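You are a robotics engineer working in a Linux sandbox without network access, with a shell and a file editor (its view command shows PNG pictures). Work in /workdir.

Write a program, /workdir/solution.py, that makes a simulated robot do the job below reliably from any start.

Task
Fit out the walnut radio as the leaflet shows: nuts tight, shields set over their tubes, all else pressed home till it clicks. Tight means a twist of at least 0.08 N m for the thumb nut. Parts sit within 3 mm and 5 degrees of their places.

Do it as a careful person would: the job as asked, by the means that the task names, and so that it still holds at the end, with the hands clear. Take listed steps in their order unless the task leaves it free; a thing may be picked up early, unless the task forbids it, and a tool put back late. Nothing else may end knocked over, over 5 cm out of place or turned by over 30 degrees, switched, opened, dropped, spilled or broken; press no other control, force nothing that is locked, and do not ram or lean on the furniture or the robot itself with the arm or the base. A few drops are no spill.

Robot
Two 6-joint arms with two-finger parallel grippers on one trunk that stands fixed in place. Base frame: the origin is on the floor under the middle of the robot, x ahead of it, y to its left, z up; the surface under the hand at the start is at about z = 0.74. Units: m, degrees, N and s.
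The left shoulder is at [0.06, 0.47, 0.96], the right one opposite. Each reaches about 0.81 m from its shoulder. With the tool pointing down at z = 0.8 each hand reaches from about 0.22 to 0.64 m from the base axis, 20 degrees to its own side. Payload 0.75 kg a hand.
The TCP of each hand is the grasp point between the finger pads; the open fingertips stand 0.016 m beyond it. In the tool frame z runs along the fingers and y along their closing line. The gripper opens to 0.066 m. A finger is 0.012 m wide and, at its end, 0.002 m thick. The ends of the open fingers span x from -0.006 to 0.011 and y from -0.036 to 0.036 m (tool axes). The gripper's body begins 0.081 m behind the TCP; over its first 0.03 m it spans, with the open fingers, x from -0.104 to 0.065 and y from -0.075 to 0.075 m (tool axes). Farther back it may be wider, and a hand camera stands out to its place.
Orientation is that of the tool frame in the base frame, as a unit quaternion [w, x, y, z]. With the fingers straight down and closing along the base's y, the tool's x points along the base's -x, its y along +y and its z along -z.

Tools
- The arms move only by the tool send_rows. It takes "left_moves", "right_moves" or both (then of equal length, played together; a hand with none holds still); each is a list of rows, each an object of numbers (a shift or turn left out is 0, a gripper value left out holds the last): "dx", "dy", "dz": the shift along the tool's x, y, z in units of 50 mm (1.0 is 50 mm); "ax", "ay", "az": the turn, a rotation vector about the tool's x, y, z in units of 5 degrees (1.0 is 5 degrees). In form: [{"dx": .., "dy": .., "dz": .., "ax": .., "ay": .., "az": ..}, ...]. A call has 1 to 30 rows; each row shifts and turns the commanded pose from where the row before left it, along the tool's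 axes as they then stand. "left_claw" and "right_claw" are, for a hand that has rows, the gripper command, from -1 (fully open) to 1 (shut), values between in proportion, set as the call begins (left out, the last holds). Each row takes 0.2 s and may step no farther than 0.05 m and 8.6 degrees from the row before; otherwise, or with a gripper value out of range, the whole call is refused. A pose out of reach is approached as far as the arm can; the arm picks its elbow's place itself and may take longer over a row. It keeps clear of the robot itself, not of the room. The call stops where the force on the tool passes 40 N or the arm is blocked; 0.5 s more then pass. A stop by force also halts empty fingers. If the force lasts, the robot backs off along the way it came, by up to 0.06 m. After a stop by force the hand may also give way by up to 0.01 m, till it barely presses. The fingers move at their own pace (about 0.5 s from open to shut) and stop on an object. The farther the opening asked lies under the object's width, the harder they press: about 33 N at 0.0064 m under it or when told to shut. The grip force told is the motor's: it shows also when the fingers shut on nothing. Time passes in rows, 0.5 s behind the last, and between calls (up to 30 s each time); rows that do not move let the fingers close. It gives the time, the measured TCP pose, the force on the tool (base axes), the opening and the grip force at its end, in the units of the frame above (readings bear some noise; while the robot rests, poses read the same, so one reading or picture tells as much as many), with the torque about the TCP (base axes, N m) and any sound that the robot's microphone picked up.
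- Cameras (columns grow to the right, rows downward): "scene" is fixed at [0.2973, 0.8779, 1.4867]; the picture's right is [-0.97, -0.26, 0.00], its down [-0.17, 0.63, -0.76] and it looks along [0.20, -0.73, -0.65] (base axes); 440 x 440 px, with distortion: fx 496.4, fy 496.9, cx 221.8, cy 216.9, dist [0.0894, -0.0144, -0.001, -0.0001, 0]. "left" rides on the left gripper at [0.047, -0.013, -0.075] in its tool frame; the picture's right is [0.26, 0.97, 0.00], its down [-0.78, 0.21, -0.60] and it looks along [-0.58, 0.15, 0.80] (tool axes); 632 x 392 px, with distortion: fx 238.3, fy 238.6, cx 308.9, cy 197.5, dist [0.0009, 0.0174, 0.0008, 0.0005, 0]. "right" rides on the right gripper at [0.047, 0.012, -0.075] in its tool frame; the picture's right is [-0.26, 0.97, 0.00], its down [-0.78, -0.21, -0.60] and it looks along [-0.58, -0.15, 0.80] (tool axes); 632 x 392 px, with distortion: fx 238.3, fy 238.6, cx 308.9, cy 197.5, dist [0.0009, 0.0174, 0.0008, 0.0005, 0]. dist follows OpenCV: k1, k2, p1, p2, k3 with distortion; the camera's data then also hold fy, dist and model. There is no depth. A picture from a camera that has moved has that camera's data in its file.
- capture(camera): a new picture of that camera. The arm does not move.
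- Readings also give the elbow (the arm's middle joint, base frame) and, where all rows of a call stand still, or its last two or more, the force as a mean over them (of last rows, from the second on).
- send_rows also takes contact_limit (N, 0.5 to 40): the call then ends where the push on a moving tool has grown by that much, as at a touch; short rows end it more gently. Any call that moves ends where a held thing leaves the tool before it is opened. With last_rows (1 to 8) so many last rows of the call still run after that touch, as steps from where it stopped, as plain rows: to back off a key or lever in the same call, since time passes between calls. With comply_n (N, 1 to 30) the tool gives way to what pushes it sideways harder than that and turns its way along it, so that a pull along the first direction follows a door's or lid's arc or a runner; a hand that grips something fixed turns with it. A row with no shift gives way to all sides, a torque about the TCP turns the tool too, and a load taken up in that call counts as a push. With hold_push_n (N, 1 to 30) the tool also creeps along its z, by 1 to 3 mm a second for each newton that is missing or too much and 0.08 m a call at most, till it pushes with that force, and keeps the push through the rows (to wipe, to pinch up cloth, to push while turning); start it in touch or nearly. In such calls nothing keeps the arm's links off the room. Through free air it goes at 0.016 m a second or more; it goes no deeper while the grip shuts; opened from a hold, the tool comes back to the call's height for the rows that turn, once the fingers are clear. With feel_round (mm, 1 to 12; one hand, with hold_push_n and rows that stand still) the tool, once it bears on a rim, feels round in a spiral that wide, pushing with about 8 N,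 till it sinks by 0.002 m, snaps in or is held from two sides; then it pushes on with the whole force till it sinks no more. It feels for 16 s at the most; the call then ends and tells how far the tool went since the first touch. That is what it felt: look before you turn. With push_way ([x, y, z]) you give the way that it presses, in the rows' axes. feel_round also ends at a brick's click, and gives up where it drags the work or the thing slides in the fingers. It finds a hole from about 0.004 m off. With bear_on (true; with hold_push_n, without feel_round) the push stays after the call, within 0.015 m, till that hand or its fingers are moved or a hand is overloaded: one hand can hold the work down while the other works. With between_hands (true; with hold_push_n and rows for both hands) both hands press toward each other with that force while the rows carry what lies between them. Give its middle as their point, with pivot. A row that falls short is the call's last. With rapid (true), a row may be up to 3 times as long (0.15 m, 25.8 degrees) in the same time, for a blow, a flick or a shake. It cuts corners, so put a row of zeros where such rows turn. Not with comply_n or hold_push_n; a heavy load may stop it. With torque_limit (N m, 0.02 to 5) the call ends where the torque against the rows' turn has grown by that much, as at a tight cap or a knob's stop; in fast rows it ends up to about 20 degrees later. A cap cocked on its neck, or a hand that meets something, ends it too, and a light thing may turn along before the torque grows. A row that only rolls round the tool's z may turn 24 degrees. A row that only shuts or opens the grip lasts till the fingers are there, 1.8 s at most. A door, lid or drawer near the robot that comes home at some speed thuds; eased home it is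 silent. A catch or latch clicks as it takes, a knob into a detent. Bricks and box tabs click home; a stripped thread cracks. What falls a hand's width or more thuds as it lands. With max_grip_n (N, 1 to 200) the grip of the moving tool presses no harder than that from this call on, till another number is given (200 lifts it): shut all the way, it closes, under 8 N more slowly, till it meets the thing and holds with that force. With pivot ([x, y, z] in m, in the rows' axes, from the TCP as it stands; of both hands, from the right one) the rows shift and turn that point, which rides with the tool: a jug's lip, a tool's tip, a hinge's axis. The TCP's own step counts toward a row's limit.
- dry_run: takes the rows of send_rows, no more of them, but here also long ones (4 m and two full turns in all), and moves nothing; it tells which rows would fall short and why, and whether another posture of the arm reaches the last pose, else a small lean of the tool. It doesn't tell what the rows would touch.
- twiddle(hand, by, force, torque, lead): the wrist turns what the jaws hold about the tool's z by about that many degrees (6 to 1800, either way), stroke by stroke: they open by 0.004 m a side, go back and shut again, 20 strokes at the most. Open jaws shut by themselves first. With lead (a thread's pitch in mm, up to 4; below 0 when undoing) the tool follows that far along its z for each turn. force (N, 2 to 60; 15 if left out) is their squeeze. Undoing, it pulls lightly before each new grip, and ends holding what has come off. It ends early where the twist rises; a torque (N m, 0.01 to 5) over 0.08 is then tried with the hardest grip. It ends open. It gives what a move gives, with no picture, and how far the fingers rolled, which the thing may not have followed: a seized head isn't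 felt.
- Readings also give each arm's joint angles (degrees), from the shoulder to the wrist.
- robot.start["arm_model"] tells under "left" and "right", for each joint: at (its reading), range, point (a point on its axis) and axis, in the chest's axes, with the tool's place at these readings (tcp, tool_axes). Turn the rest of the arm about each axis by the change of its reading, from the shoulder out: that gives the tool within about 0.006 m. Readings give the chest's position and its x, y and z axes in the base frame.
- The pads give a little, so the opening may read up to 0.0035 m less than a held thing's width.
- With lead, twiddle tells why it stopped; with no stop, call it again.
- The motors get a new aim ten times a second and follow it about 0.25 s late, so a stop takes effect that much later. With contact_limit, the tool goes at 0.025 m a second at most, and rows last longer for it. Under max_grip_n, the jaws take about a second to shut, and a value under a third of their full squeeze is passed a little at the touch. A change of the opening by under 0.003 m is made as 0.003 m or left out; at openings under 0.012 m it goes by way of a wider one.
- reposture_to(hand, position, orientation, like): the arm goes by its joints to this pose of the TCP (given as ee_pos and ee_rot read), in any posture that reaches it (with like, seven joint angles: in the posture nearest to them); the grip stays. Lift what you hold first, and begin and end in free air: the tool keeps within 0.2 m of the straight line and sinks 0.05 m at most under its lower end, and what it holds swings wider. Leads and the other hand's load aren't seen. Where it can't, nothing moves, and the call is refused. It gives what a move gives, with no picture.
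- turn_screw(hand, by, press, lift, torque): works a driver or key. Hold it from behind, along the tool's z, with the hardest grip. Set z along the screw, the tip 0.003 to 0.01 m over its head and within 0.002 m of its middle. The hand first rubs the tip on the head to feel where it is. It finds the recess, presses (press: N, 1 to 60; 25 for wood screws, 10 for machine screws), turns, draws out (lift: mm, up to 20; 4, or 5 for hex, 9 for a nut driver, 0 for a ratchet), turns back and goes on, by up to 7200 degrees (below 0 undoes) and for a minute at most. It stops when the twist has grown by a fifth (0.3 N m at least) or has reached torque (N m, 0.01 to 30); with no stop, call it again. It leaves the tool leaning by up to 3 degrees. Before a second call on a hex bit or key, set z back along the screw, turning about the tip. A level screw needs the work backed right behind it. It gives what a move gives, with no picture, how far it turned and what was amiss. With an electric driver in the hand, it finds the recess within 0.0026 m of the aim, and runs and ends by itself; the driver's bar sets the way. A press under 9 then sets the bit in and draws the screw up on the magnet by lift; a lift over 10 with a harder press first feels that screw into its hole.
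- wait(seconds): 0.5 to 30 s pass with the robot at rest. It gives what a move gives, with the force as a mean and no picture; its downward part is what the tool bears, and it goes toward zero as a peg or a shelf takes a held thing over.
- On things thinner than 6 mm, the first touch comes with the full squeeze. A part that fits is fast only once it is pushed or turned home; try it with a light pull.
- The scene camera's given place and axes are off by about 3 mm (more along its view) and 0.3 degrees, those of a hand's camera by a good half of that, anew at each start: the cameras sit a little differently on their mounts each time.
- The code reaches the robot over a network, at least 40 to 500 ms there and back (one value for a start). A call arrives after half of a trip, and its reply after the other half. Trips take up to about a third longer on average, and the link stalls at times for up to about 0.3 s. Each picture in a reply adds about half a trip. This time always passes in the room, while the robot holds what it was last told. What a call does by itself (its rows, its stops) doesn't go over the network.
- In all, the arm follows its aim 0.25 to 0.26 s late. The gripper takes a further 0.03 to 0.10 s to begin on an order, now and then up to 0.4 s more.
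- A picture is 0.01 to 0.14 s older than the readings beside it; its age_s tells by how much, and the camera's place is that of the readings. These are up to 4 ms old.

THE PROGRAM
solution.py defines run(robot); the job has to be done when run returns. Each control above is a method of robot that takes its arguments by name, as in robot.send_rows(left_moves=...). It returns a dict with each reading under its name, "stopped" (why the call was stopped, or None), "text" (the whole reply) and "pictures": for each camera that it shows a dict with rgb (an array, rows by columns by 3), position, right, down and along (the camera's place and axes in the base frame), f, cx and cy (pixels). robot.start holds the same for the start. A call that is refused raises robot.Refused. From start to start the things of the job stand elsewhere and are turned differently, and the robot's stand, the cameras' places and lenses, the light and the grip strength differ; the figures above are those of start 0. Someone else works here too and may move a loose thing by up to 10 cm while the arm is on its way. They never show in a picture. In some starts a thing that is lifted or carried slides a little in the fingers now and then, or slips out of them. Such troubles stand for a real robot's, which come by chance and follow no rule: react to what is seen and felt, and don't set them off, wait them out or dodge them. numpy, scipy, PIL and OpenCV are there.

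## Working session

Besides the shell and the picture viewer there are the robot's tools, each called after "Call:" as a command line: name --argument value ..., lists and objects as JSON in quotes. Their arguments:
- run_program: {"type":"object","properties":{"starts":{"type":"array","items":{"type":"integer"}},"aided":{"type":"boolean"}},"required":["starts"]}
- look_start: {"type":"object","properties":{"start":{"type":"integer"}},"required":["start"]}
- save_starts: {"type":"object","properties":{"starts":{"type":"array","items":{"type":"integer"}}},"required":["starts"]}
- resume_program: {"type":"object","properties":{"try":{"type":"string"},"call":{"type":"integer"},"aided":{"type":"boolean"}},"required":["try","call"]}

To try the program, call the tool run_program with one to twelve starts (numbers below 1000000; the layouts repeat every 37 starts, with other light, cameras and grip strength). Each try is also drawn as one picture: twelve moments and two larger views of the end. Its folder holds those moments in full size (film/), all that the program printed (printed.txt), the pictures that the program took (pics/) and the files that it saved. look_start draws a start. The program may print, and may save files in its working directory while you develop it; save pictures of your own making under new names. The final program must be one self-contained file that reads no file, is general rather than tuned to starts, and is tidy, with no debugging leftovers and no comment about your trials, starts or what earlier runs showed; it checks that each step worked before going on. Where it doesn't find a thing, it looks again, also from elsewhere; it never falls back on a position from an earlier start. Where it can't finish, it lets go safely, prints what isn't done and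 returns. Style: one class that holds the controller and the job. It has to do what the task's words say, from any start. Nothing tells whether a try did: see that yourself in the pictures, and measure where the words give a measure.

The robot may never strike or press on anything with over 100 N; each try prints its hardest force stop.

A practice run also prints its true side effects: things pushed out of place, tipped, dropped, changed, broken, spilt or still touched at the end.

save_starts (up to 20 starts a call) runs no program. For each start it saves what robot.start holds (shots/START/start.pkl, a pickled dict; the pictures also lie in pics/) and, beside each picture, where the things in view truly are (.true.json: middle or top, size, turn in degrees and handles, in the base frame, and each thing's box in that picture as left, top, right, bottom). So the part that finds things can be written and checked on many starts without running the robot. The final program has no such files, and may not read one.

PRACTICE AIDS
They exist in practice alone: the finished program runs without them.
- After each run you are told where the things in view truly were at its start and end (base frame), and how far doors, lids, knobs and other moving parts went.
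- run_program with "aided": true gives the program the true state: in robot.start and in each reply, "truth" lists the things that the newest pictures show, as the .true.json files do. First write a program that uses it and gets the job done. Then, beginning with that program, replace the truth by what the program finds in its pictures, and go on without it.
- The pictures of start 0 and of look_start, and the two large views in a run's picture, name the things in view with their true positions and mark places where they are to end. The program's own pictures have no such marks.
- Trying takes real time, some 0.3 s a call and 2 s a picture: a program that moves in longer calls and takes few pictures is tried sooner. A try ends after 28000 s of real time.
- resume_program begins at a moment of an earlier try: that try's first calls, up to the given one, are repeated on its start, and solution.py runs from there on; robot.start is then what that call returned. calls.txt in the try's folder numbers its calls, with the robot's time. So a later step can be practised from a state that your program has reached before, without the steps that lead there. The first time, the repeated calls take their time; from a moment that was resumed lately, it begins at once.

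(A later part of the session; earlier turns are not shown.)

```bash
cd /workdir && cat src/f_plan.py; sed -n 1,200p src/g_job.py
```

```text
    # ------------------------------------------------------------ planning

    def room(self, points, floor=True):
        """How far each point lies from the radio and the parts and, with floor, from the table and the robot's stand."""
        local = carry(inverse(self.radio()), points)
        outside = np.c_[np.abs(local[:, :2]) - CABINET, local[:, 2]]
        gaps = np.linalg.norm(np.maximum(outside, 0), axis=1) + np.minimum(outside.max(1), 0)
        if floor:
            gaps = np.min([gaps, points[:, 2] - TABLE, np.maximum(points[:, 0] - STAND_FRONT, points[:, 2] - STAND_TOP)], 0)
        for part in self.parts:
            if part is not self.load:
                local, shape = carry(inverse(part.frame), points), part.kind.shape
                near = np.linalg.norm(local - shape.middle, axis=1) < shape.span + 0.05
                if near.any():
                    gaps[near] = np.minimum(gaps[near], gap_to(shape, local[near]))
        return gaps

    def strain(self, hand, tool, opening, shifts=()):
        """How awkward a pose is, with the ways along these shifts from it; infinite out of reach."""
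        poses = [tool] + [shifted(tool, share * shift) for shift in shifts for share in (0.5, 1)]
        if not all(self.reaches(hand, each) for each in poses):
            return np.inf
        gaps = np.min([self.room(carry(each, hand_points(round(opening, 3)))) for each in poses], 0)
        gaps[:12] += 12 * MM
        if gaps.min() < -2 * MM:
            return np.inf
        every = np.array([self.readings_for(hand, each) for each in poses])
        joints, straightest, spare = every[0] / DEG, every[:, 2].min() / DEG, np.minimum(every - JOINT_LOW, JOINT_HIGH - every).min() / DEG
        return ((max(0, 14 - gaps.min() / MM) / 4) ** 2 + (max(0, 60 - joints[2]) / 14) ** 2 + (max(0, 38 - straightest) / 6) ** 2
                + (max(0, 35 - joints[4]) / 14) ** 2 + (joints[3] / 70) ** 2 + (max(0, 6 - spare) / 2) ** 2)

    def holding(self, hand, point, tilt, swing):
        """The tool's pose with its pads at a point, leaning by tilt and swung off the arm's plane."""
        axes = attitude(self.bearing(hand, point) + swing, tilt)
        return pose(point - axes @ PAD, axes)

    def best_hold(self, hand, kind, foot, tilt, rise=0.0):
        """The least awkward way to hold a part that stands on this point, this much above its usual grip."""
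        holds = []
        for swing in np.arange(-90, 91, 5 if kind.bent else 15) * DEG:
            tool = self.holding(hand, foot + (kind.grip + rise) * UP, tilt, swing)
            strain = self.strain(hand, tool, kind.width + 0.014, (retreat(kind, tool), (kind.above - kind.home + 0.032) * UP))
            holds.append(Record(cost=strain + (swing / (50 * DEG)) ** 2 + (tilt / (35 * DEG)) ** 2 + rise / MM,
                                hand=hand, tilt=tilt, swing=swing, rise=rise, axes=tool[:3, :3]))
        return min(holds, key=lambda hold: hold.cost)

    def plan_carry(self, parts, goal, rises=(0.0,)):
        """Picks the part and the hold that bring one of these parts to a point best."""
        kind, plans = parts[0].kind, [Record(cost=np.inf)]
        for hand, tilt, rise in product(HANDS, TILTS[:None if kind.bent else -2], rises):
            put = self.best_hold(hand, kind, goal, tilt, rise)
            for part in parts if put.cost < min(plan.cost for plan in plans) else ():
                hold = self.best_hold(hand, kind, part.frame[:3, 3], tilt, rise)
                plans.append(Record(cost=put.cost + hold.cost, part=part, hold=hold, goal=goal))
        return min(plans, key=lambda plan: plan.cost)

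    def free_spots(self, kind):
        """Points on the table where a part can be stood, those that both hands reach best first."""
        spots = grid((0.05, 0.025), (0.36, 0.04), 0) + (0.375, 0.01, TABLE)
        spots = spots[self.room(spots + 0.1 * UP, floor=False) > 0.03]
        spots = spots[self.room(spots + 0.01 * UP, floor=False) > kind.shape.radius + 0.012]
        spots = [spot for spot in spots if all(np.linalg.norm(spot - board) > 0.075 for board in self.boards)]
        return sorted(spots, key=lambda spot: max(np.linalg.norm(spot - shoulder) for shoulder in self.shoulder.values()))

    def plan_relay(self, parts, goal):
        """The best first leg of a way to a point by a stop on the table; its cost is that of both legs."""
        kind, plans = parts[0].kind, [Record(cost=np.inf)]
        for spot in self.free_spots(kind)[:4]:
            plan = self.plan_carry(parts, spot, (0.0, min(kind.shape.height - kind.grip - 4 * MM, 7 * MM)))
            plan.cost += self.plan_carry([Record(kind=kind, frame=pose(spot))], goal).cost
            plans.append(plan)
        return min(plans, key=lambda plan: plan.cost)

    def plan_screwing(self, point):
        """The hand, the tilt and the swing to either side that turn a nut best."""
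        plans = []
        for hand, tilt in product(HANDS, np.arange(10, 56, 5) * DEG):
            strain = 0
            for swing in np.arange(0, 71, 5) * DEG:
                strain = max(strain, *(self.strain(hand, self.holding(hand, point, tilt, side * swing), 0.03) for side in (1, -1)))
                plans.append((strain + (tilt / (25 * DEG)) ** 2 + 10 / (swing + 1e-3), hand, tilt, swing))
        return min(plans)[1:]

    def plan_stroke(self, horn, angle):
        """The tilt and the swings of the stroke that turns the horn farthest by this angle."""
        point, strokes = carry(horn.frame, horn.kind.grip * UP), [(0, 0, 0, 0)]
        swings = np.sign(angle) * np.arange(-85, 86, 5) * DEG
        for tilt in np.arange(30, 71, 5) * DEG:
            tools = [self.holding(self.hand, point, tilt, swing) for swing in swings]
            entering = [self.strain(self.hand, tool, horn.kind.width + 0.016, [retreat(horn.kind, tool)]) for tool in tools]
            for first in np.flatnonzero(np.array(entering) < 9):
                steps = min(int(np.ceil(abs(angle) / (5 * DEG))), len(swings) - 1 - first)
                free = [self.reaches(self.hand, tool) for tool in tools[first + 1:first + 1 + steps]] + [False]
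                turned = min(abs(angle), free.index(False) * 5 * DEG)
                worth = turned / DEG + 20 * (turned == abs(angle)) - 2 * entering[first] - tilt / (8 * DEG)
                strokes.append((worth, tilt, swings[first], swings[first] + np.sign(angle) * turned))
        return max(strokes)[1:]

    def swept_points(self):
        """Points on the hand and on what it holds, in the tool frame."""
        points = hand_points(round(self.opening(), 3))[::3]
        return np.vstack([points, carry(self.load.held, self.load.kind.shape.rims[::5, :3])]) if self.load else points

    def raised(self, tool, floor):
        """The pose lifted till nothing hangs below floor, and drawn in as far as the arm needs for that."""
        lift = max(0, floor - carry(tool, self.swept_points())[:, 2].min()) * UP
        inward = -about_z(self.bearing(self.hand, tool[:3, 3]))[:, 0]
        options = [shifted(tool, lift + back * inward) for back in np.arange(0, 0.2, 0.005)]
        return next((option for option in options if self.reaches(self.hand, option)
                     and self.readings_for(self.hand, option)[2] > 30 * DEG), tool)

    def travel(self, goal, **options):
        """Moves to a pose over whatever stands between, no higher than needed."""
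        if not self.reaches(self.hand, goal):
            raise RuntimeError("it is out of reach")
        here, points, ways = self.tool(), self.swept_points(), []
        for floor in np.arange(0.86, 1.07, 0.025):
            up, over = self.raised(here, floor), self.raised(goal, floor)
            first, last = self.readings_for(self.hand, up), self.readings_for(self.hand, over)
            count = int(np.abs((last - first) / (np.array([3.5, 3.5, 4, 7, 7, 7]) * DEG)).max()) + 2
            across = list(np.linspace(first, last, count)[1:])
            gap = min(self.room(carry(self.tool_at(self.hand, joints), points)).min() for joints in [first] + across)
            ways.append((gap, self.line(here, up) + across + self.line(over, goal, 0.02)))
            if gap > 0.024:
                break
        self.drive(max(ways, key=lambda way: way[0])[1], **options)

    def facing(self, position, tilt, swing=0, roll=0):
        """A pose of the working hand; angles in degrees, with y, swing and roll as for the left hand."""
        side = 1 if self.hand == "left" else -1
        position = np.multiply(position, (1, side, 1))
        axes = attitude(self.bearing(self.hand, position) + side * swing * DEG, tilt * DEG)
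        return pose(position, axes @ about_z(side * roll * DEG))

    def park(self):
        self.travel(self.facing((0.33, 0.45, 1.05), 10))

    def use(self, hand):
        if hand != self.hand:
            self.park()
            self.hand = hand

    # ------------------------------------------------------------ picking up and putting down

    def measure_standing(self, part, reach):
        """Looks for a part that stands within reach of where it is thought to be."""
        fit = self.sight(self.look(), part, [part.frame], grid((reach, MM), (reach, MM), (2 * MM, 2 * MM)),
                         [3 * MM, 3 * MM, 2 * MM, 0.3 * DEG, 0.3 * DEG, 5 * DEG if part.kind.bent and part.seat is None else 1e-4])
        if not fit.good:
            raise RuntimeError("it isn't where it was seen")
        part.frame = fit.frame

    def measure_load(self, view, doubt=0.3, slide=6, swing=9, margin=0.11):
        """Measures how the load sits in the fingers, within this doubt (mm and degrees) of how it sat.
        If that fits the picture better by margin, it is taken to have slid or swung between them."""
        part, tool, pads = self.load, self.tool_at(view.hand, view.joints), pose(PAD)
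        frame, spread = tool @ part.held, np.array([MM, MM, MM, DEG, DEG, DEG if part.kind.bent else 1e-4])
        guesses = [tool @ nudged(pads, (0, 0, 0, 0, angle, 0)) @ inverse(pads) @ part.held
                   for angle in grid((swing * DEG, 3 * DEG))[:, 0]]
        firm = self.sight(view, part, [frame], grid(0, 0, 0), doubt * spread)
        loose = self.sight(view, part, guesses, grid((slide * MM, MM), 0, (slide * MM, MM)) @ tool[:3, :3].T, 2 * spread)
        fit = loose if loose.worth > max(firm.worth + margin, 0.7) else firm
        if fit.share > 0.35:
            part.held = inverse(tool) @ fit.frame
        return fit

    def grasp(self, part, tilt, swing, rise=0.0):
        """Grips a standing part, looking at it twice on the way in. The tool leans more if the reach needs it."""
        kind = part.kind

        def near(share):
            point = carry(part.frame, (kind.grip + rise) * UP)
            tools = [self.holding(self.hand, point, tilt + more, swing) for more in np.arange(0, 12) * DEG]
            tool = next((tool for tool in tools if self.reaches(self.hand, tool)), tools[0])
            return shifted(tool, share * retreat(kind, tool))

        self.travel(near(1), **self.jaws(kind.width + 0.016))
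        self.measure_standing(part, 0.016)
        try:
            self.go(near(0.55), 0.01)
            self.measure_standing(part, 0.005)
            self.go(near(0.1), 0.006)
            self.settle(near(0), PAD, 1.3 * MM, 1.5 * MM)
            self.grip(0, max_grip_n=200)
            if abs(self.opening() - kind.width) > 4.5 * MM:
                raise RuntimeError("the fingers didn't close on it")
        except RuntimeError:
            self.grip(kind.width + 0.016)
            self.go(near(1), 0.008)
            raise
        held = inverse(self.tool()) @ part.frame
        part.held, self.load = shifted(held, (0, -carry(held, kind.grip * UP)[1], 0)), part

    def take(self, part, hold):
        self.use(hold.hand)
        self.anchor()
        self.grasp(part, hold.tilt, hold.swing, hold.rise)
        self.shift(0.04 * UP)
        self.measure_load(self.look(), 1.5, margin=0.05)

    def load_hold(self, foot):
        """The best way to stand the load on a point, as it now sits in the fingers."""
        x, _, z = self.load.held[:3, 2]
        return self.best_hold(self.hand, self.load.kind, foot, np.arctan2(-x, -z))

    def upright(self, axes, foot):
        """The tool's pose near these axes that holds the load upright with its foot at a point."""
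        held = self.load.held
        axes = turn(np.cross(axes @ held[:3, 2], UP)) @ axes
        return pose(foot - axes @ held[:3, 3], axes)

    def let_go(self):
        """Takes the strain off the load, opens the fingers and lifts them clear."""
        part = self.load
        self.follow([self.joints[self.hand]], push=2)
        frame, self.load = self.tool() @ part.held, None
        part.frame = pose(frame[:3, 3], about_z(yaw_of(frame)))
        self.grip(part.kind.width + 0.014)
        self.shift(retreat(part.kind, self.tool()))

    def set_down(self, spots):
        """Stands the load on the handiest of these points."""
        hold, spot = min(((self.load_hold(spot), spot) for spot in spots), key=lambda option: option[0].cost)
        self.travel(self.upright(hold.axes, spot + 0.03 * UP))
        self.measure_load(self.look(), swing=24)
        self.go(self.upright(hold.axes, spot + 5 * MM * UP), 0.006)
        self.follow(self.line(self.tool(), self.upright(hold.axes, spot - 3 * MM * UP), 2 * MM), push=0.5)
        part = self.load
        self.let_go()
        part.frame[2, 3] = spot[2]

    # ------------------------------------------------------------ putting a part in its place

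    def load_height(self):
        return carry(self.tool(), self.load.held[:3, 3])[2] - PANEL

    def lower(self, axes, at, offset):
        """Lowers the load into its place, with a wiggle if it catches; tells whether it went in.
        Held up, the soft arm pushes outward, so the aim draws back as it passes below the rim."""
        rim = self.place(at, self.load.kind.entry)
        frame = about_z(self.bearing(self.hand, rim)) * MM

        def over(depth, angle=0.0, wiggle=0.0):
            out, aside = 1.3 * wiggle * np.cos(angle) - 0.3 * max(depth - 0.5, 0), 2.5 * wiggle * np.sin(angle)
            return self.upright(axes, rim + frame @ (offset[0] + out, offset[1] + aside, -depth))

        self.settle(over(-2.5), self.load.held[:3, 3], 0.7 * MM, 2 * MM)
        for way in ([over(depth) for depth in (-1, 0.5, 2, 3.5, 5)],
                    [over(6.5, angle, 1) for angle in np.linspace(np.pi, 5 * np.pi, 13)] + [over(6.5)]):
            self.follow([self.readings_for(self.hand, tool) for tool in way], push=0.1)
            if self.load_height() < self.load.kind.entry - 3.5 * MM:
                return True
        return False

    def sink(self, tool):
        """Lets the load down to this pose, in which it rests; tells by a look whether it got there."""
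        level = self.load.kind.rest + 3.5 * MM
        self.follow(self.line(self.tool(), tool, 3 * MM), push=0.3)
        if self.load_height() > level - MM:
            self.follow([self.readings_for(self.hand, tool)], push=5)
        self.measure_load(self.look(), margin=0.16)
        return self.load_height() < level

    def set_in(self, at, tries):
        """Steers the load over its place and lowers it in. If it lands on the rim, it is lifted and tried again."""
        kind = self.load.kind
        axes = self.load_hold(self.place(at, kind.home)).axes

        def over(height):
            return self.upright(axes, self.place(at, height))

        self.travel(over(kind.above + 0.03))
        for height in sorted({kind.above + 0.014, kind.above + 0.006, kind.entry + 0.006}, reverse=True):
            view = self.look()
            self.measure_load(view)
            if not kind.bent:
                self.follow_radio(view)
            self.go(over(height), 0.006)
        for attempt, offset in enumerate(tries):
            view = self.look()
            self.measure_load(view, **(dict(swing=24, margin=0.07) if attempt else {}))
            self.learn_panel(view)
            if self.lower(axes, at, offset) and self.sink(over(kind.rest)):
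                self.seat(self.load, at, kind.rest)
                return
            self.drive(self.line(self.tool(), over(kind.entry + 5 * MM), 4 * MM))
        self.drive(self.line(self.tool(), over(kind.above + 0.02), 0.008))
        raise RuntimeError("it won't go into its place")

    def draw_radio(self, at):
        """Draws the radio a little toward its front by the bare shaft at this place, with one finger behind it.
        The pull slants toward the middle, which turns the radio more and shifts it less."""
        slant = yaw_of(self.radio()) + np.sign(at[1]) * 25 * DEG
        way, point = -about_z(slant)[:, 0], self.place(at, SHAFT_GRIP)
        holds = [(hand, attitude(slant + side * 90 * DEG, tilt)) for hand, side, tilt in product(HANDS, (1, -1), TILTS)]
        hand, axes = min(holds, key=lambda hold: hold[1][2, 2] + self.strain(hold[0], pose(point - hold[1] @ PAD, hold[1]), 0.024, [0.03 * way]))
        self.use(hand)

        def over(height):
            return pose(self.place(at, SHAFT_GRIP + height) - axes @ PAD, axes)

        self.travel(over(0.03), **self.jaws(0.024))
        self.follow_radio(self.look())
        self.go(over(0.006), 0.006)
        self.settle(over(0), PAD, 1.5 * MM, 1.5 * MM)
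        self.grip(0, max_grip_n=200)
        force, drawn, stopped = 13, 0.0, None
        while drawn < 0.012 and force < 32 and not stopped:
            stopped = self.follow([self.readings_for(hand, shifted(over(0), (drawn + 0.005) * way))], force, way)
            before, drawn = drawn, (self.tool() - over(0))[:3, 3] @ way
            force += 2 * (drawn < before + 2.5 * MM)
        self.follow([self.joints[hand]])
        self.grip(0.024)
        self.shift(0.12 * UP)
        self.find_radio(forget=True)

    def make_room(self, parts):
        """Draws the radio forward, by a few centimetres at most, while these parts all stand too close behind it to be gripped."""
        for _ in range(7):
            x, y, _ = carry(inverse(self.radio()), [part.frame[:3, 3] for part in parts]).T
            moved = twist_between(self.first_radio, self.radio())
            bare = [at for name, at in STEPS if name in ("dial", "knob") and not self.seated(name, at)]
            if (not bare or x.min() < CABINET[0] or np.hypot(*moved[:2]) > 0.03 or abs(moved[5]) > 20 * DEG
                    or any(self.best_hold(hand, part.kind, part.frame[:3, 3], tilt).cost < 8
                           for part, hand, tilt in product(parts, HANDS, TILTS)) or np.abs(y).min() > CABINET[1] + 0.02):
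                return
            self.draw_radio(min(bare, key=lambda at: abs(at[1] * MM - y[0])))

    def fetch(self, name, at):
        """Takes up a part so that it can go to its place, by way of the table if one hold won't do for both."""
        parts = [part for part in self.parts if part.name == name and part.seat is None]
        if not parts:
            raise RuntimeError("it isn't to be seen")
        self.make_room(parts)
        goal = self.place(at, parts[0].kind.home)
        plan = self.plan_carry(parts, goal)
        if plan.cost > 12 and not parts[0].kind.bent:
            relay = self.plan_relay(parts, goal)
            if relay.cost + 3 < plan.cost:
                self.take(relay.part, relay.hold)
                self.set_down([relay.goal])
```

```bash
cd /workdir && sed -n 200,430p src/g_job.py; cat src/z_run.py; cat exp/dbg.py exp/f1.py
```

```text
                self.set_down([relay.goal])
                plan = self.plan_carry([relay.part], goal)
        if plan.cost > 150:
            raise RuntimeError("no hand can bring it to its place")
        self.take(plan.part, plan.hold)

    # ------------------------------------------------------------ making it fast

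    def clicks_owed(self):
        """How many clicks the step at hand still lacks: its own, and one for each part that came out again."""
        return 1 + sum(sound.count("pop") - sound.count("snap") for sound in self.sounds)

    def press(self):
        """Presses the load down, harder each time and following it if it slides, till it clicks; then eases off."""
        start = self.tool()
        for push in (8, 14, 20, 26, 30, 33, 33):
            sunk = start[2, 3] - self.tool()[2, 3]
            stopped = self.follow([self.readings_for(self.hand, shifted(start, -(sunk + 1.5 * MM) * UP))], push=push)
            if stopped or self.clicks_owed() < 1 or sunk > 8 * MM:
                break
        self.follow([self.joints[self.hand]] * 5, push=np.linspace(3 if stopped else push, 3, 6)[1:])

    def arc(self, point, tilt, first, last):
        """The joint readings that swing the pads about the upright through a point."""
        swings = np.linspace(first, last, int(abs(last - first) / (7 * DEG)) + 2)[1:]
        return [self.readings_for(self.hand, self.holding(self.hand, point, tilt, swing)) for swing in swings]

    def swing_about(self, point):
        """How far the tool is now swung off the arm's plane through a point."""
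        x, y = self.tool()[:2, 1]
        return (np.arctan2(-x, y) - self.bearing(self.hand, point) + np.pi) % (2 * np.pi) - np.pi

    def screw(self, nut, at):
        """Turns a nut down stroke by stroke, till it shows at the foot of its stud and its twist has
        stopped two strokes. The looks between also follow the radio, which creeps under the strokes."""
        hand, tilt, swing = self.plan_screwing(self.place(at, nut.kind.home + nut.kind.grip))
        self.use(hand)
        above = self.holding(hand, self.place(at, nut.kind.rest + 0.034), tilt, 0)
        self.travel(above, **self.jaws(0.03))
        stops = 0
        for _ in range(int(2 * NUT_TURNS * np.pi / swing / 3)):
            height = self.inspect(nut)
            if height > nut.kind.home + 0.8 * MM:
                stops = 0
            if stops >= 2:
                return
            point = self.place(at, height + 7 * MM)

            def swung(last, **options):
                return self.follow(self.arc(point, tilt, self.swing_about(point), last), **options) or ""

            self.go(self.holding(hand, point, tilt, 0), 0.006)
            for _ in range(3):
                swung(swing, pause=3, **self.jaws(0.03))
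                stopped = swung(-swing, push=2, pause=5, max_grip_n=NUT_GRIP, torque_limit=NUT_TWIST, **self.jaws(0))
                stops += "torque" in stopped
                if stops > 2 or "force" in stopped:
                    break
            swung(0, pause=3, **self.jaws(0.03))
            self.go(above, 0.008)
        raise RuntimeError("it doesn't get tight")

    def horn_angle(self, horn):
        """Looks at the horn from above; returns how far it has still to turn. It goes the long way
        round, which keeps its bell off the hand."""
        foot = horn.frame[:3, 3]
        point = foot - 0.17 * about_z(self.bearing(self.hand, foot))[:, 0]
        self.travel(self.raised(self.holding(self.hand, np.r_[point[:2], 1.07], 10 * DEG, 0), PANEL), **self.jaws(FULL_OPENING))
        view = self.look()
        self.learn_panel(view, (8, 5, 3, 2))
        guesses = [pose(horn.frame[:3, 3], about_z(yaw_of(horn.frame) + yaw)) for yaw in grid((30 * DEG, 2 * DEG))[:, 0]]
        fit = self.sight(view, horn, guesses, grid((2 * MM, MM), (2 * MM, MM), 0), [MM, MM, MM, 0.5 * DEG, 0.5 * DEG, 3 * DEG])
        if not fit.good:
            raise RuntimeError("it isn't where it was put")
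        self.seat(horn, DRIVER_CUP, horn.kind.rest, yaw_of(fit.frame))
        return (np.pi - yaw_of(horn.seat) + 1) % (2 * np.pi) - 1

    def turn_horn(self, horn):
        """Turns the horn in its socket till its bell faces the front, and presses it home."""
        for _ in range(9):
            angle = self.horn_angle(horn)
            if abs(angle) < 3 * DEG and self.clicks_owed() < 1:
                return
            tilt, first, last = self.plan_stroke(horn, angle + (self.clicks_owed() < 1) * np.sign(angle) * 2 * DEG)
            self.grasp(horn, tilt, first)
            self.follow(self.arc(carry(self.tool(), PAD), tilt, first, last), push=1.5)
            if abs(angle) < 15 * DEG:
                self.press()
            self.let_go()
            self.seat(horn, DRIVER_CUP, horn.kind.rest, yaw_of(horn.frame))
        raise RuntimeError("it won't turn and click")

    def seat(self, part, at, height, yaw=0.0):
        """Notes that a part stands in its place, and so moves with the radio."""
        part.seat = pose((at[0] * MM, at[1] * MM, height), about_z(yaw - yaw_of(self.radio())))
        part.frame = self.radio() @ part.seat

    def inspect(self, part, reach=6 * MM):
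        """Makes sure by a look that a part stands in its place; returns its foot's height over the panel."""
        view = self.look()
        self.follow_radio(view, 0.3)
        fit = self.sight(view, part, [part.frame], grid((2 * MM, MM), (2 * MM, MM), (reach, MM)), [MM, MM, 2 * MM, DEG, DEG, 1e-4])
        if not fit.good:
            raise RuntimeError("it doesn't show in its place")
        return fit.frame[2, 3] - PANEL

    def revisit(self, part):
        """Looks from close by whether a part that was let go in its place is still there. If not, it is loose again."""
        kind = part.kind
        foot = part.frame[:3, 3] + (kind.shape.height - kind.grip + 0.025) * UP
        hold = min((self.best_hold(hand, kind, foot, tilt) for hand, tilt in product(HANDS, TILTS)), key=lambda hold: hold.cost)
        self.use(hold.hand)
        self.travel(self.holding(hold.hand, foot + kind.grip * UP, hold.tilt, hold.swing), **self.jaws(kind.width + 0.016))
        try:
            self.inspect(part, 0.018)
        except RuntimeError:
            part.seat = None
            raise

    def fasten(self, part, at):
        """Presses or screws a part home that has been set in its place, and lets it go."""
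        clicks = part.name not in ("nut", "shield")
        if not self.load and not part.kind.bent:
            self.revisit(part)
        if clicks and not part.kind.bent and self.clicks_owed() > 0:
            if not self.load:
                hold = self.plan_carry([part], part.frame[:3, 3]).hold
                self.use(hold.hand)
                self.grasp(part, hold.tilt, hold.swing)
                if np.linalg.norm(part.frame[:3, 3] - self.place(at, part.kind.rest)) > 5 * MM:
                    part.seat = None
                    self.shift(0.03 * UP)
                    raise RuntimeError("it stood on the rim")
            self.press()
        if self.load:
            self.let_go()
            self.seat(part, at, part.kind.rest, yaw_of(part.frame))
        if part.name == "nut":
            self.screw(part, at)
        if part.kind.bent:
            self.turn_horn(part)
        if clicks and self.clicks_owed() > 0:
            raise RuntimeError("it didn't click")
        self.seat(part, at, part.kind.home, yaw_of(part.frame))
        self.inspect(part)

    # ------------------------------------------------------------ the job

    def free_hand(self):
        """Lets go of the load in its place or on the table; the horn goes back to where it stood."""
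        if self.load and abs(self.opening() - self.load.kind.width) > 5 * MM:
            self.load = None
        if self.load and self.load.seat is not None:
            self.let_go()
        elif self.load:
            self.set_down([self.load.frame[:3, 3]] if self.load.kind.bent else self.free_spots(self.load.kind))

    def recover(self, attempt):
        """Gets ready to try a step again. The horn can't stand on the table, so it stays in the hand."""
        self.sag[self.hand] = SAG.copy()
        self.anchor()
        if self.load and self.load.kind.bent and self.load.seat is None and self.opening() > self.load.kind.width - 5 * MM:
            return
        self.free_hand()
        self.find_radio(forget=True)
        self.survey(attempt)

    def seated(self, name, at):
        """The part of this name that stands at this place, if there is one."""
        return next((part for part in self.parts if part.name == name and part.seat is not None
                     and np.allclose(part.seat[:2, 3], np.multiply(at, MM))), None)

    def fit(self, name, at):
        """Does one step of the leaflet, trying again where something goes wrong."""
        self.sounds.clear()
        for attempt in range(ATTEMPTS):
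            try:
                if attempt:
                    self.recover(attempt)
                if not self.seated(name, at):
                    if not self.load:
                        self.fetch(name, at)
                    self.set_in(at, np.roll(RETRY_OFFSETS, -4 * attempt, 0)[:6])
                self.fasten(self.seated(name, at), at)
                return
            except (RuntimeError, self.robot.Refused) as trouble:
                self.report(f"{name}: {trouble}")
        raise RuntimeError(f"the {name} can't be fitted")

    def prepare(self):
        for self.hand in HANDS[::-1]:
            self.anchor()
        for self.hand in HANDS[::-1]:
            self.go(self.facing((0.33, 0.45, 1.05), 10))
        for hand in HANDS:
            self.use(hand)
            self.calibrate()
        self.first_radio = self.radio()
        self.survey()

    def report(self, text):
        print(text)

    def finish(self):
        """Leaves the working hand empty and clear of the bench."""
        try:
            if self.load:
                self.anchor()
                self.free_hand()
            self.park()
        except (RuntimeError, self.robot.Refused) as trouble:
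            self.report(f"The hand couldn't be taken clear: {trouble}")

    def work(self):
        try:
            self.prepare()
            for name, at in STEPS:
                self.fit(name, at)
                self.done += 1
        except (RuntimeError, self.robot.Refused) as trouble:
            self.report(f"Stopped, as {trouble}. Not fitted: " + ", ".join(name for name, _ in STEPS[self.done:]))
        self.finish()


def run(robot):
    RadioFitter(robot).work()

np.set_printoptions(precision=1, suppress=True, linewidth=200)
class Dbg(RadioFitter):
    def __init__(s, robot):
        s.n = 0; s.latest = []; s.at = (0, 0); s.brief = []; s.logf = None
        super().__init__(robot)
    def p(s, *a):
        with open('log.txt', 'a') as f: print('%4d' % s.robot.calls, *a, file=f)
    def b(s, *a): s.brief.append(' '.join(map(str, a))); s.p('##', *a)
    def look(s):
        r = s.robot.capture(camera=s.hand); shot = r['pictures'][s.hand]; t = r.get('truth') or []
        if isinstance(t, dict): t = t.get('things', sum([v if isinstance(v, list) else v.get('things', []) for v in t.values()], []))
        s.latest = t
        view = s.view_of(s.hand, shot, s.opening()); s.n += 1; view.n = s.n
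        ps = [(p.name, p.frame, getattr(p, 'held', None) if p is s.load else None) for p in s.parts]
        shot = dict(shot); shot['jpg'] = cv2.imencode('.jpg', shot.pop('rgb'), [cv2.IMWRITE_JPEG_QUALITY, 97, cv2.IMWRITE_JPEG_SAMPLING_FACTOR, cv2.IMWRITE_JPEG_SAMPLING_FACTOR_444])[1]
        pickle.dump(dict(hand=s.hand, shot=shot, opening=s.opening(), belief=s.belief, doubt=s.doubt, truth=s.latest, ps=ps), open('v%03d.pkl' % s.n, 'wb'))
        return view
    def ft(s): h = s.hand; return 'F%s T%.2f w%.1f g%.0f' % (np.round(s.state[h + '_ft_force']).astype(int), s.state[h + '_wrist_torque'][2], s.opening() * 1e3, s.state[h + '_finger_force'])
    def note(s, r):
        super().note(r)
        extra = [l for l in r['text'].split('\n') if not l.startswith(('t:', 'left_', 'right_', 'chest', 'stops so far')) and 'joints allow' not in l]
        if extra:
            s.p('>>', ' | '.join(extra)[:130])
            if (r.get('stopped') and 'torque' not in r['stopped']) or r.get('heard', 'snap') != 'snap': s.b('>>', s.robot.calls, str(r.get('stopped') or r.get('heard'))[:60])
    def sight(s, view, part, guesses, shifts, *a):
        r = super().sight(view, part, guesses, shifts, *a); frame = guesses[len(guesses) // 2]
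        t = 'w%.2f sc%.2f sh%.2f d%s lean%s%s' % (r.worth, r.score, r.share, (r.frame - frame)[:3, 3] * 1e3, np.degrees(r.frame[:2, 2]), ' yaw %.1f' % np.degrees(yaw_of(r.frame) - yaw_of(s.radio())) if part.kind.bent else '')
        if part is s.load and len(shifts) == 1: s.firm = t
        else: s.p(' v%d' % view.n, part.name, 'HELD %s |' % s.firm if part is s.load else '', t)
        return r
    def learn_panel(s, view, *a):
        T = inverse(s.radio()) @ s.tool_at(view.hand, view.joints); r = super().learn_panel(view, *a)
        s.p(' panel v%d' % view.n, r.good, '%.2f n%d' % (r.share, r.count), 'tool shift', (inverse(s.radio()) @ s.tool_at(view.hand, view.joints) - T)[:3, 3] * 1e3); return r
    def settle(s, tool, point, *a, **k):
        n = s.robot.calls; s.misses = []; s.goal = tool, point
        try: super().settle(tool, point, *a, **k)
        finally: s.p(' settled in', s.robot.calls - n, *s.misses); s.goal = None
    goal = None
    def drive(s, way, **k):
        super().drive(way, **k)
        if s.goal: s.misses.append((carry(s.tool(), s.goal[1]) - carry(*s.goal)) * 1e3); s.p('   dq', ((s.joints[s.hand] - way[-1]) / DEG * 100).round().astype(int), ((s.sag[s.hand] - SAG) / DEG * 100).round().astype(int))
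    def anchor(s):
        T = s.tool(); super().anchor(); s.p(' anchor', (s.tool() - T)[:3, 3] * 1e3, ((s.sag[s.hand] - SAG) / DEG * 100).round().astype(int))
    def off(s):
        P = inverse(s.radio()) @ s.tool() @ s.load.held
        return np.r_[P[:3, 3] * 1e3 - (*s.at, 0), np.degrees(P[:2, 2])]
    def follow(s, way, push=0., *a, **k):
        r = super().follow(way, push, *a, **k)
        push = np.ravel(push)[-1]
        if push and s.load: s.p(' pushed', push, s.off(), s.ft())
        elif push: s.p(' pads', (carry(inverse(s.radio()) @ s.tool(), PAD) * 1e3 - (*s.at, 0)), s.ft())
        return r
    def lower(s, axes, at, offset):
        r = super().lower(axes, at, offset); s.p('LOWER', s.load.name, offset, r)
        if not r: s.b('miss', s.load.name)
        return r
    def sink(s, tool):
        r = super().sink(tool)
        if not r: s.b('stuck', s.load.name, '%.1f' % (s.load_height() * 1e3))
        return r
    def measure_load(s, view, *a, **k):
        H = s.load.held; r = super().measure_load(view, *a, **k); D = twist_between(pose(PAD), s.load.held @ inverse(H) @ pose(PAD))
        if np.linalg.norm(D[:3]) > 2.5 * MM or abs(D[4]) > 3 * DEG: s.b('slid', 'v%d' % view.n, s.load.name, '%.0f,%.0f,%.0f' % (D[0] * 1e3, D[2] * 1e3, D[4] / DEG))
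        return r
    def take(s, part, hold):
        s.p('TAKE', part.name, hold.hand, part.frame[:3, 3] * 1e3, 'cost %.1f tilt %.0f swing %.0f rise %.0f' % (hold.cost, hold.tilt / DEG, hold.swing / DEG, hold.rise * 1e3)); super().take(part, hold)
    def draw_radio(s, at):
        super().draw_radio(at); m = twist_between(s.first_radio, s.radio()); s.b('drawn', m[:2] * 1e3, '%.1f' % (m[5] / DEG))
    def set_down(s, spots):
        s.b('set down', s.load.name); super().set_down(spots)
    def plan_screwing(s, *a):
        r = super().plan_screwing(*a); s.p('SCREW', r[0], r[1] / DEG, r[2] / DEG); return r
    def plan_stroke(s, horn, angle):
        r = super().plan_stroke(horn, angle); s.p('STROKE', angle / DEG, np.array(r) / DEG); return r
    def search(s, views, kind):
        r = super().search(views, kind); got = []
        for sc, F in sorted(r, key=lambda c: -c[0]):
            if len(got) < 6 and sc > .12 and all(np.linalg.norm(F[:2, 3] - g[1:]) > .03 for g in got): got.append(np.r_[sc, F[:2, 3]])
        s.p(' search', [k for k in KINDS if KINDS[k] is kind][0], ' '.join('%.2f(%.3f,%.3f)' % tuple(g) for g in got)); return r
    def survey(s, *a):
        n = s.n; t = time.process_time(); super().survey(*a); s.b('survey', 'v%d-%d' % (n + 1, s.n), len(s.parts), '%.0fs' % (time.process_time() - t))
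    def inspect(s, part, *a):
        r = super().inspect(part, *a); s.p('INSPECT', part.name, '%.1f' % (r * 1e3)); return r
    def report(s, t): s.b('TROUBLE', s.robot.calls, str(t)[:60])
    def result(s, name, at):
        s.look(); R = [x for x in s.latest if 'walnut' in x['name']]
        if not R: return
        F = inverse(pose((*R[0]['centre'][:2], PANEL), about_z((R[0]['yaw'] + 90) * DEG)))
        for x in s.latest:
            q = carry(F, (*x['centre'][:2], x['foot_top_z'][0])) * 1e3 - (*at, 0)
            if x['name'].endswith(name) and (np.hypot(*q[:2]) < 15 or name == 'horn'): s.p('TRUE', name, q, x['yaw'] - R[0]['yaw'])
    def job(s, upto=99, cks=True):
        try:
            if not s.parts: s.prepare(); checkpoint(s, '00')
            for name, at in STEPS[s.done:upto]:
                s.at = at; s.p('STEP', s.done, name, at, 't=%.0f' % s.state['t']); s.fit(name, at); s.done += 1; s.result(name, at); checkpoint(s, '%02d' % s.done)
            s.park()
        except RuntimeError as e: s.b('GAVE UP', str(e)[:50]); s.finish()
        finally:
            print('done', s.done, ';'.join(s.brief)[-1200:]); pickle.dump(dict(belief=s.belief), open('log.pkl', 'wb'))
def run(robot):
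    begin(Dbg, robot).job()
```

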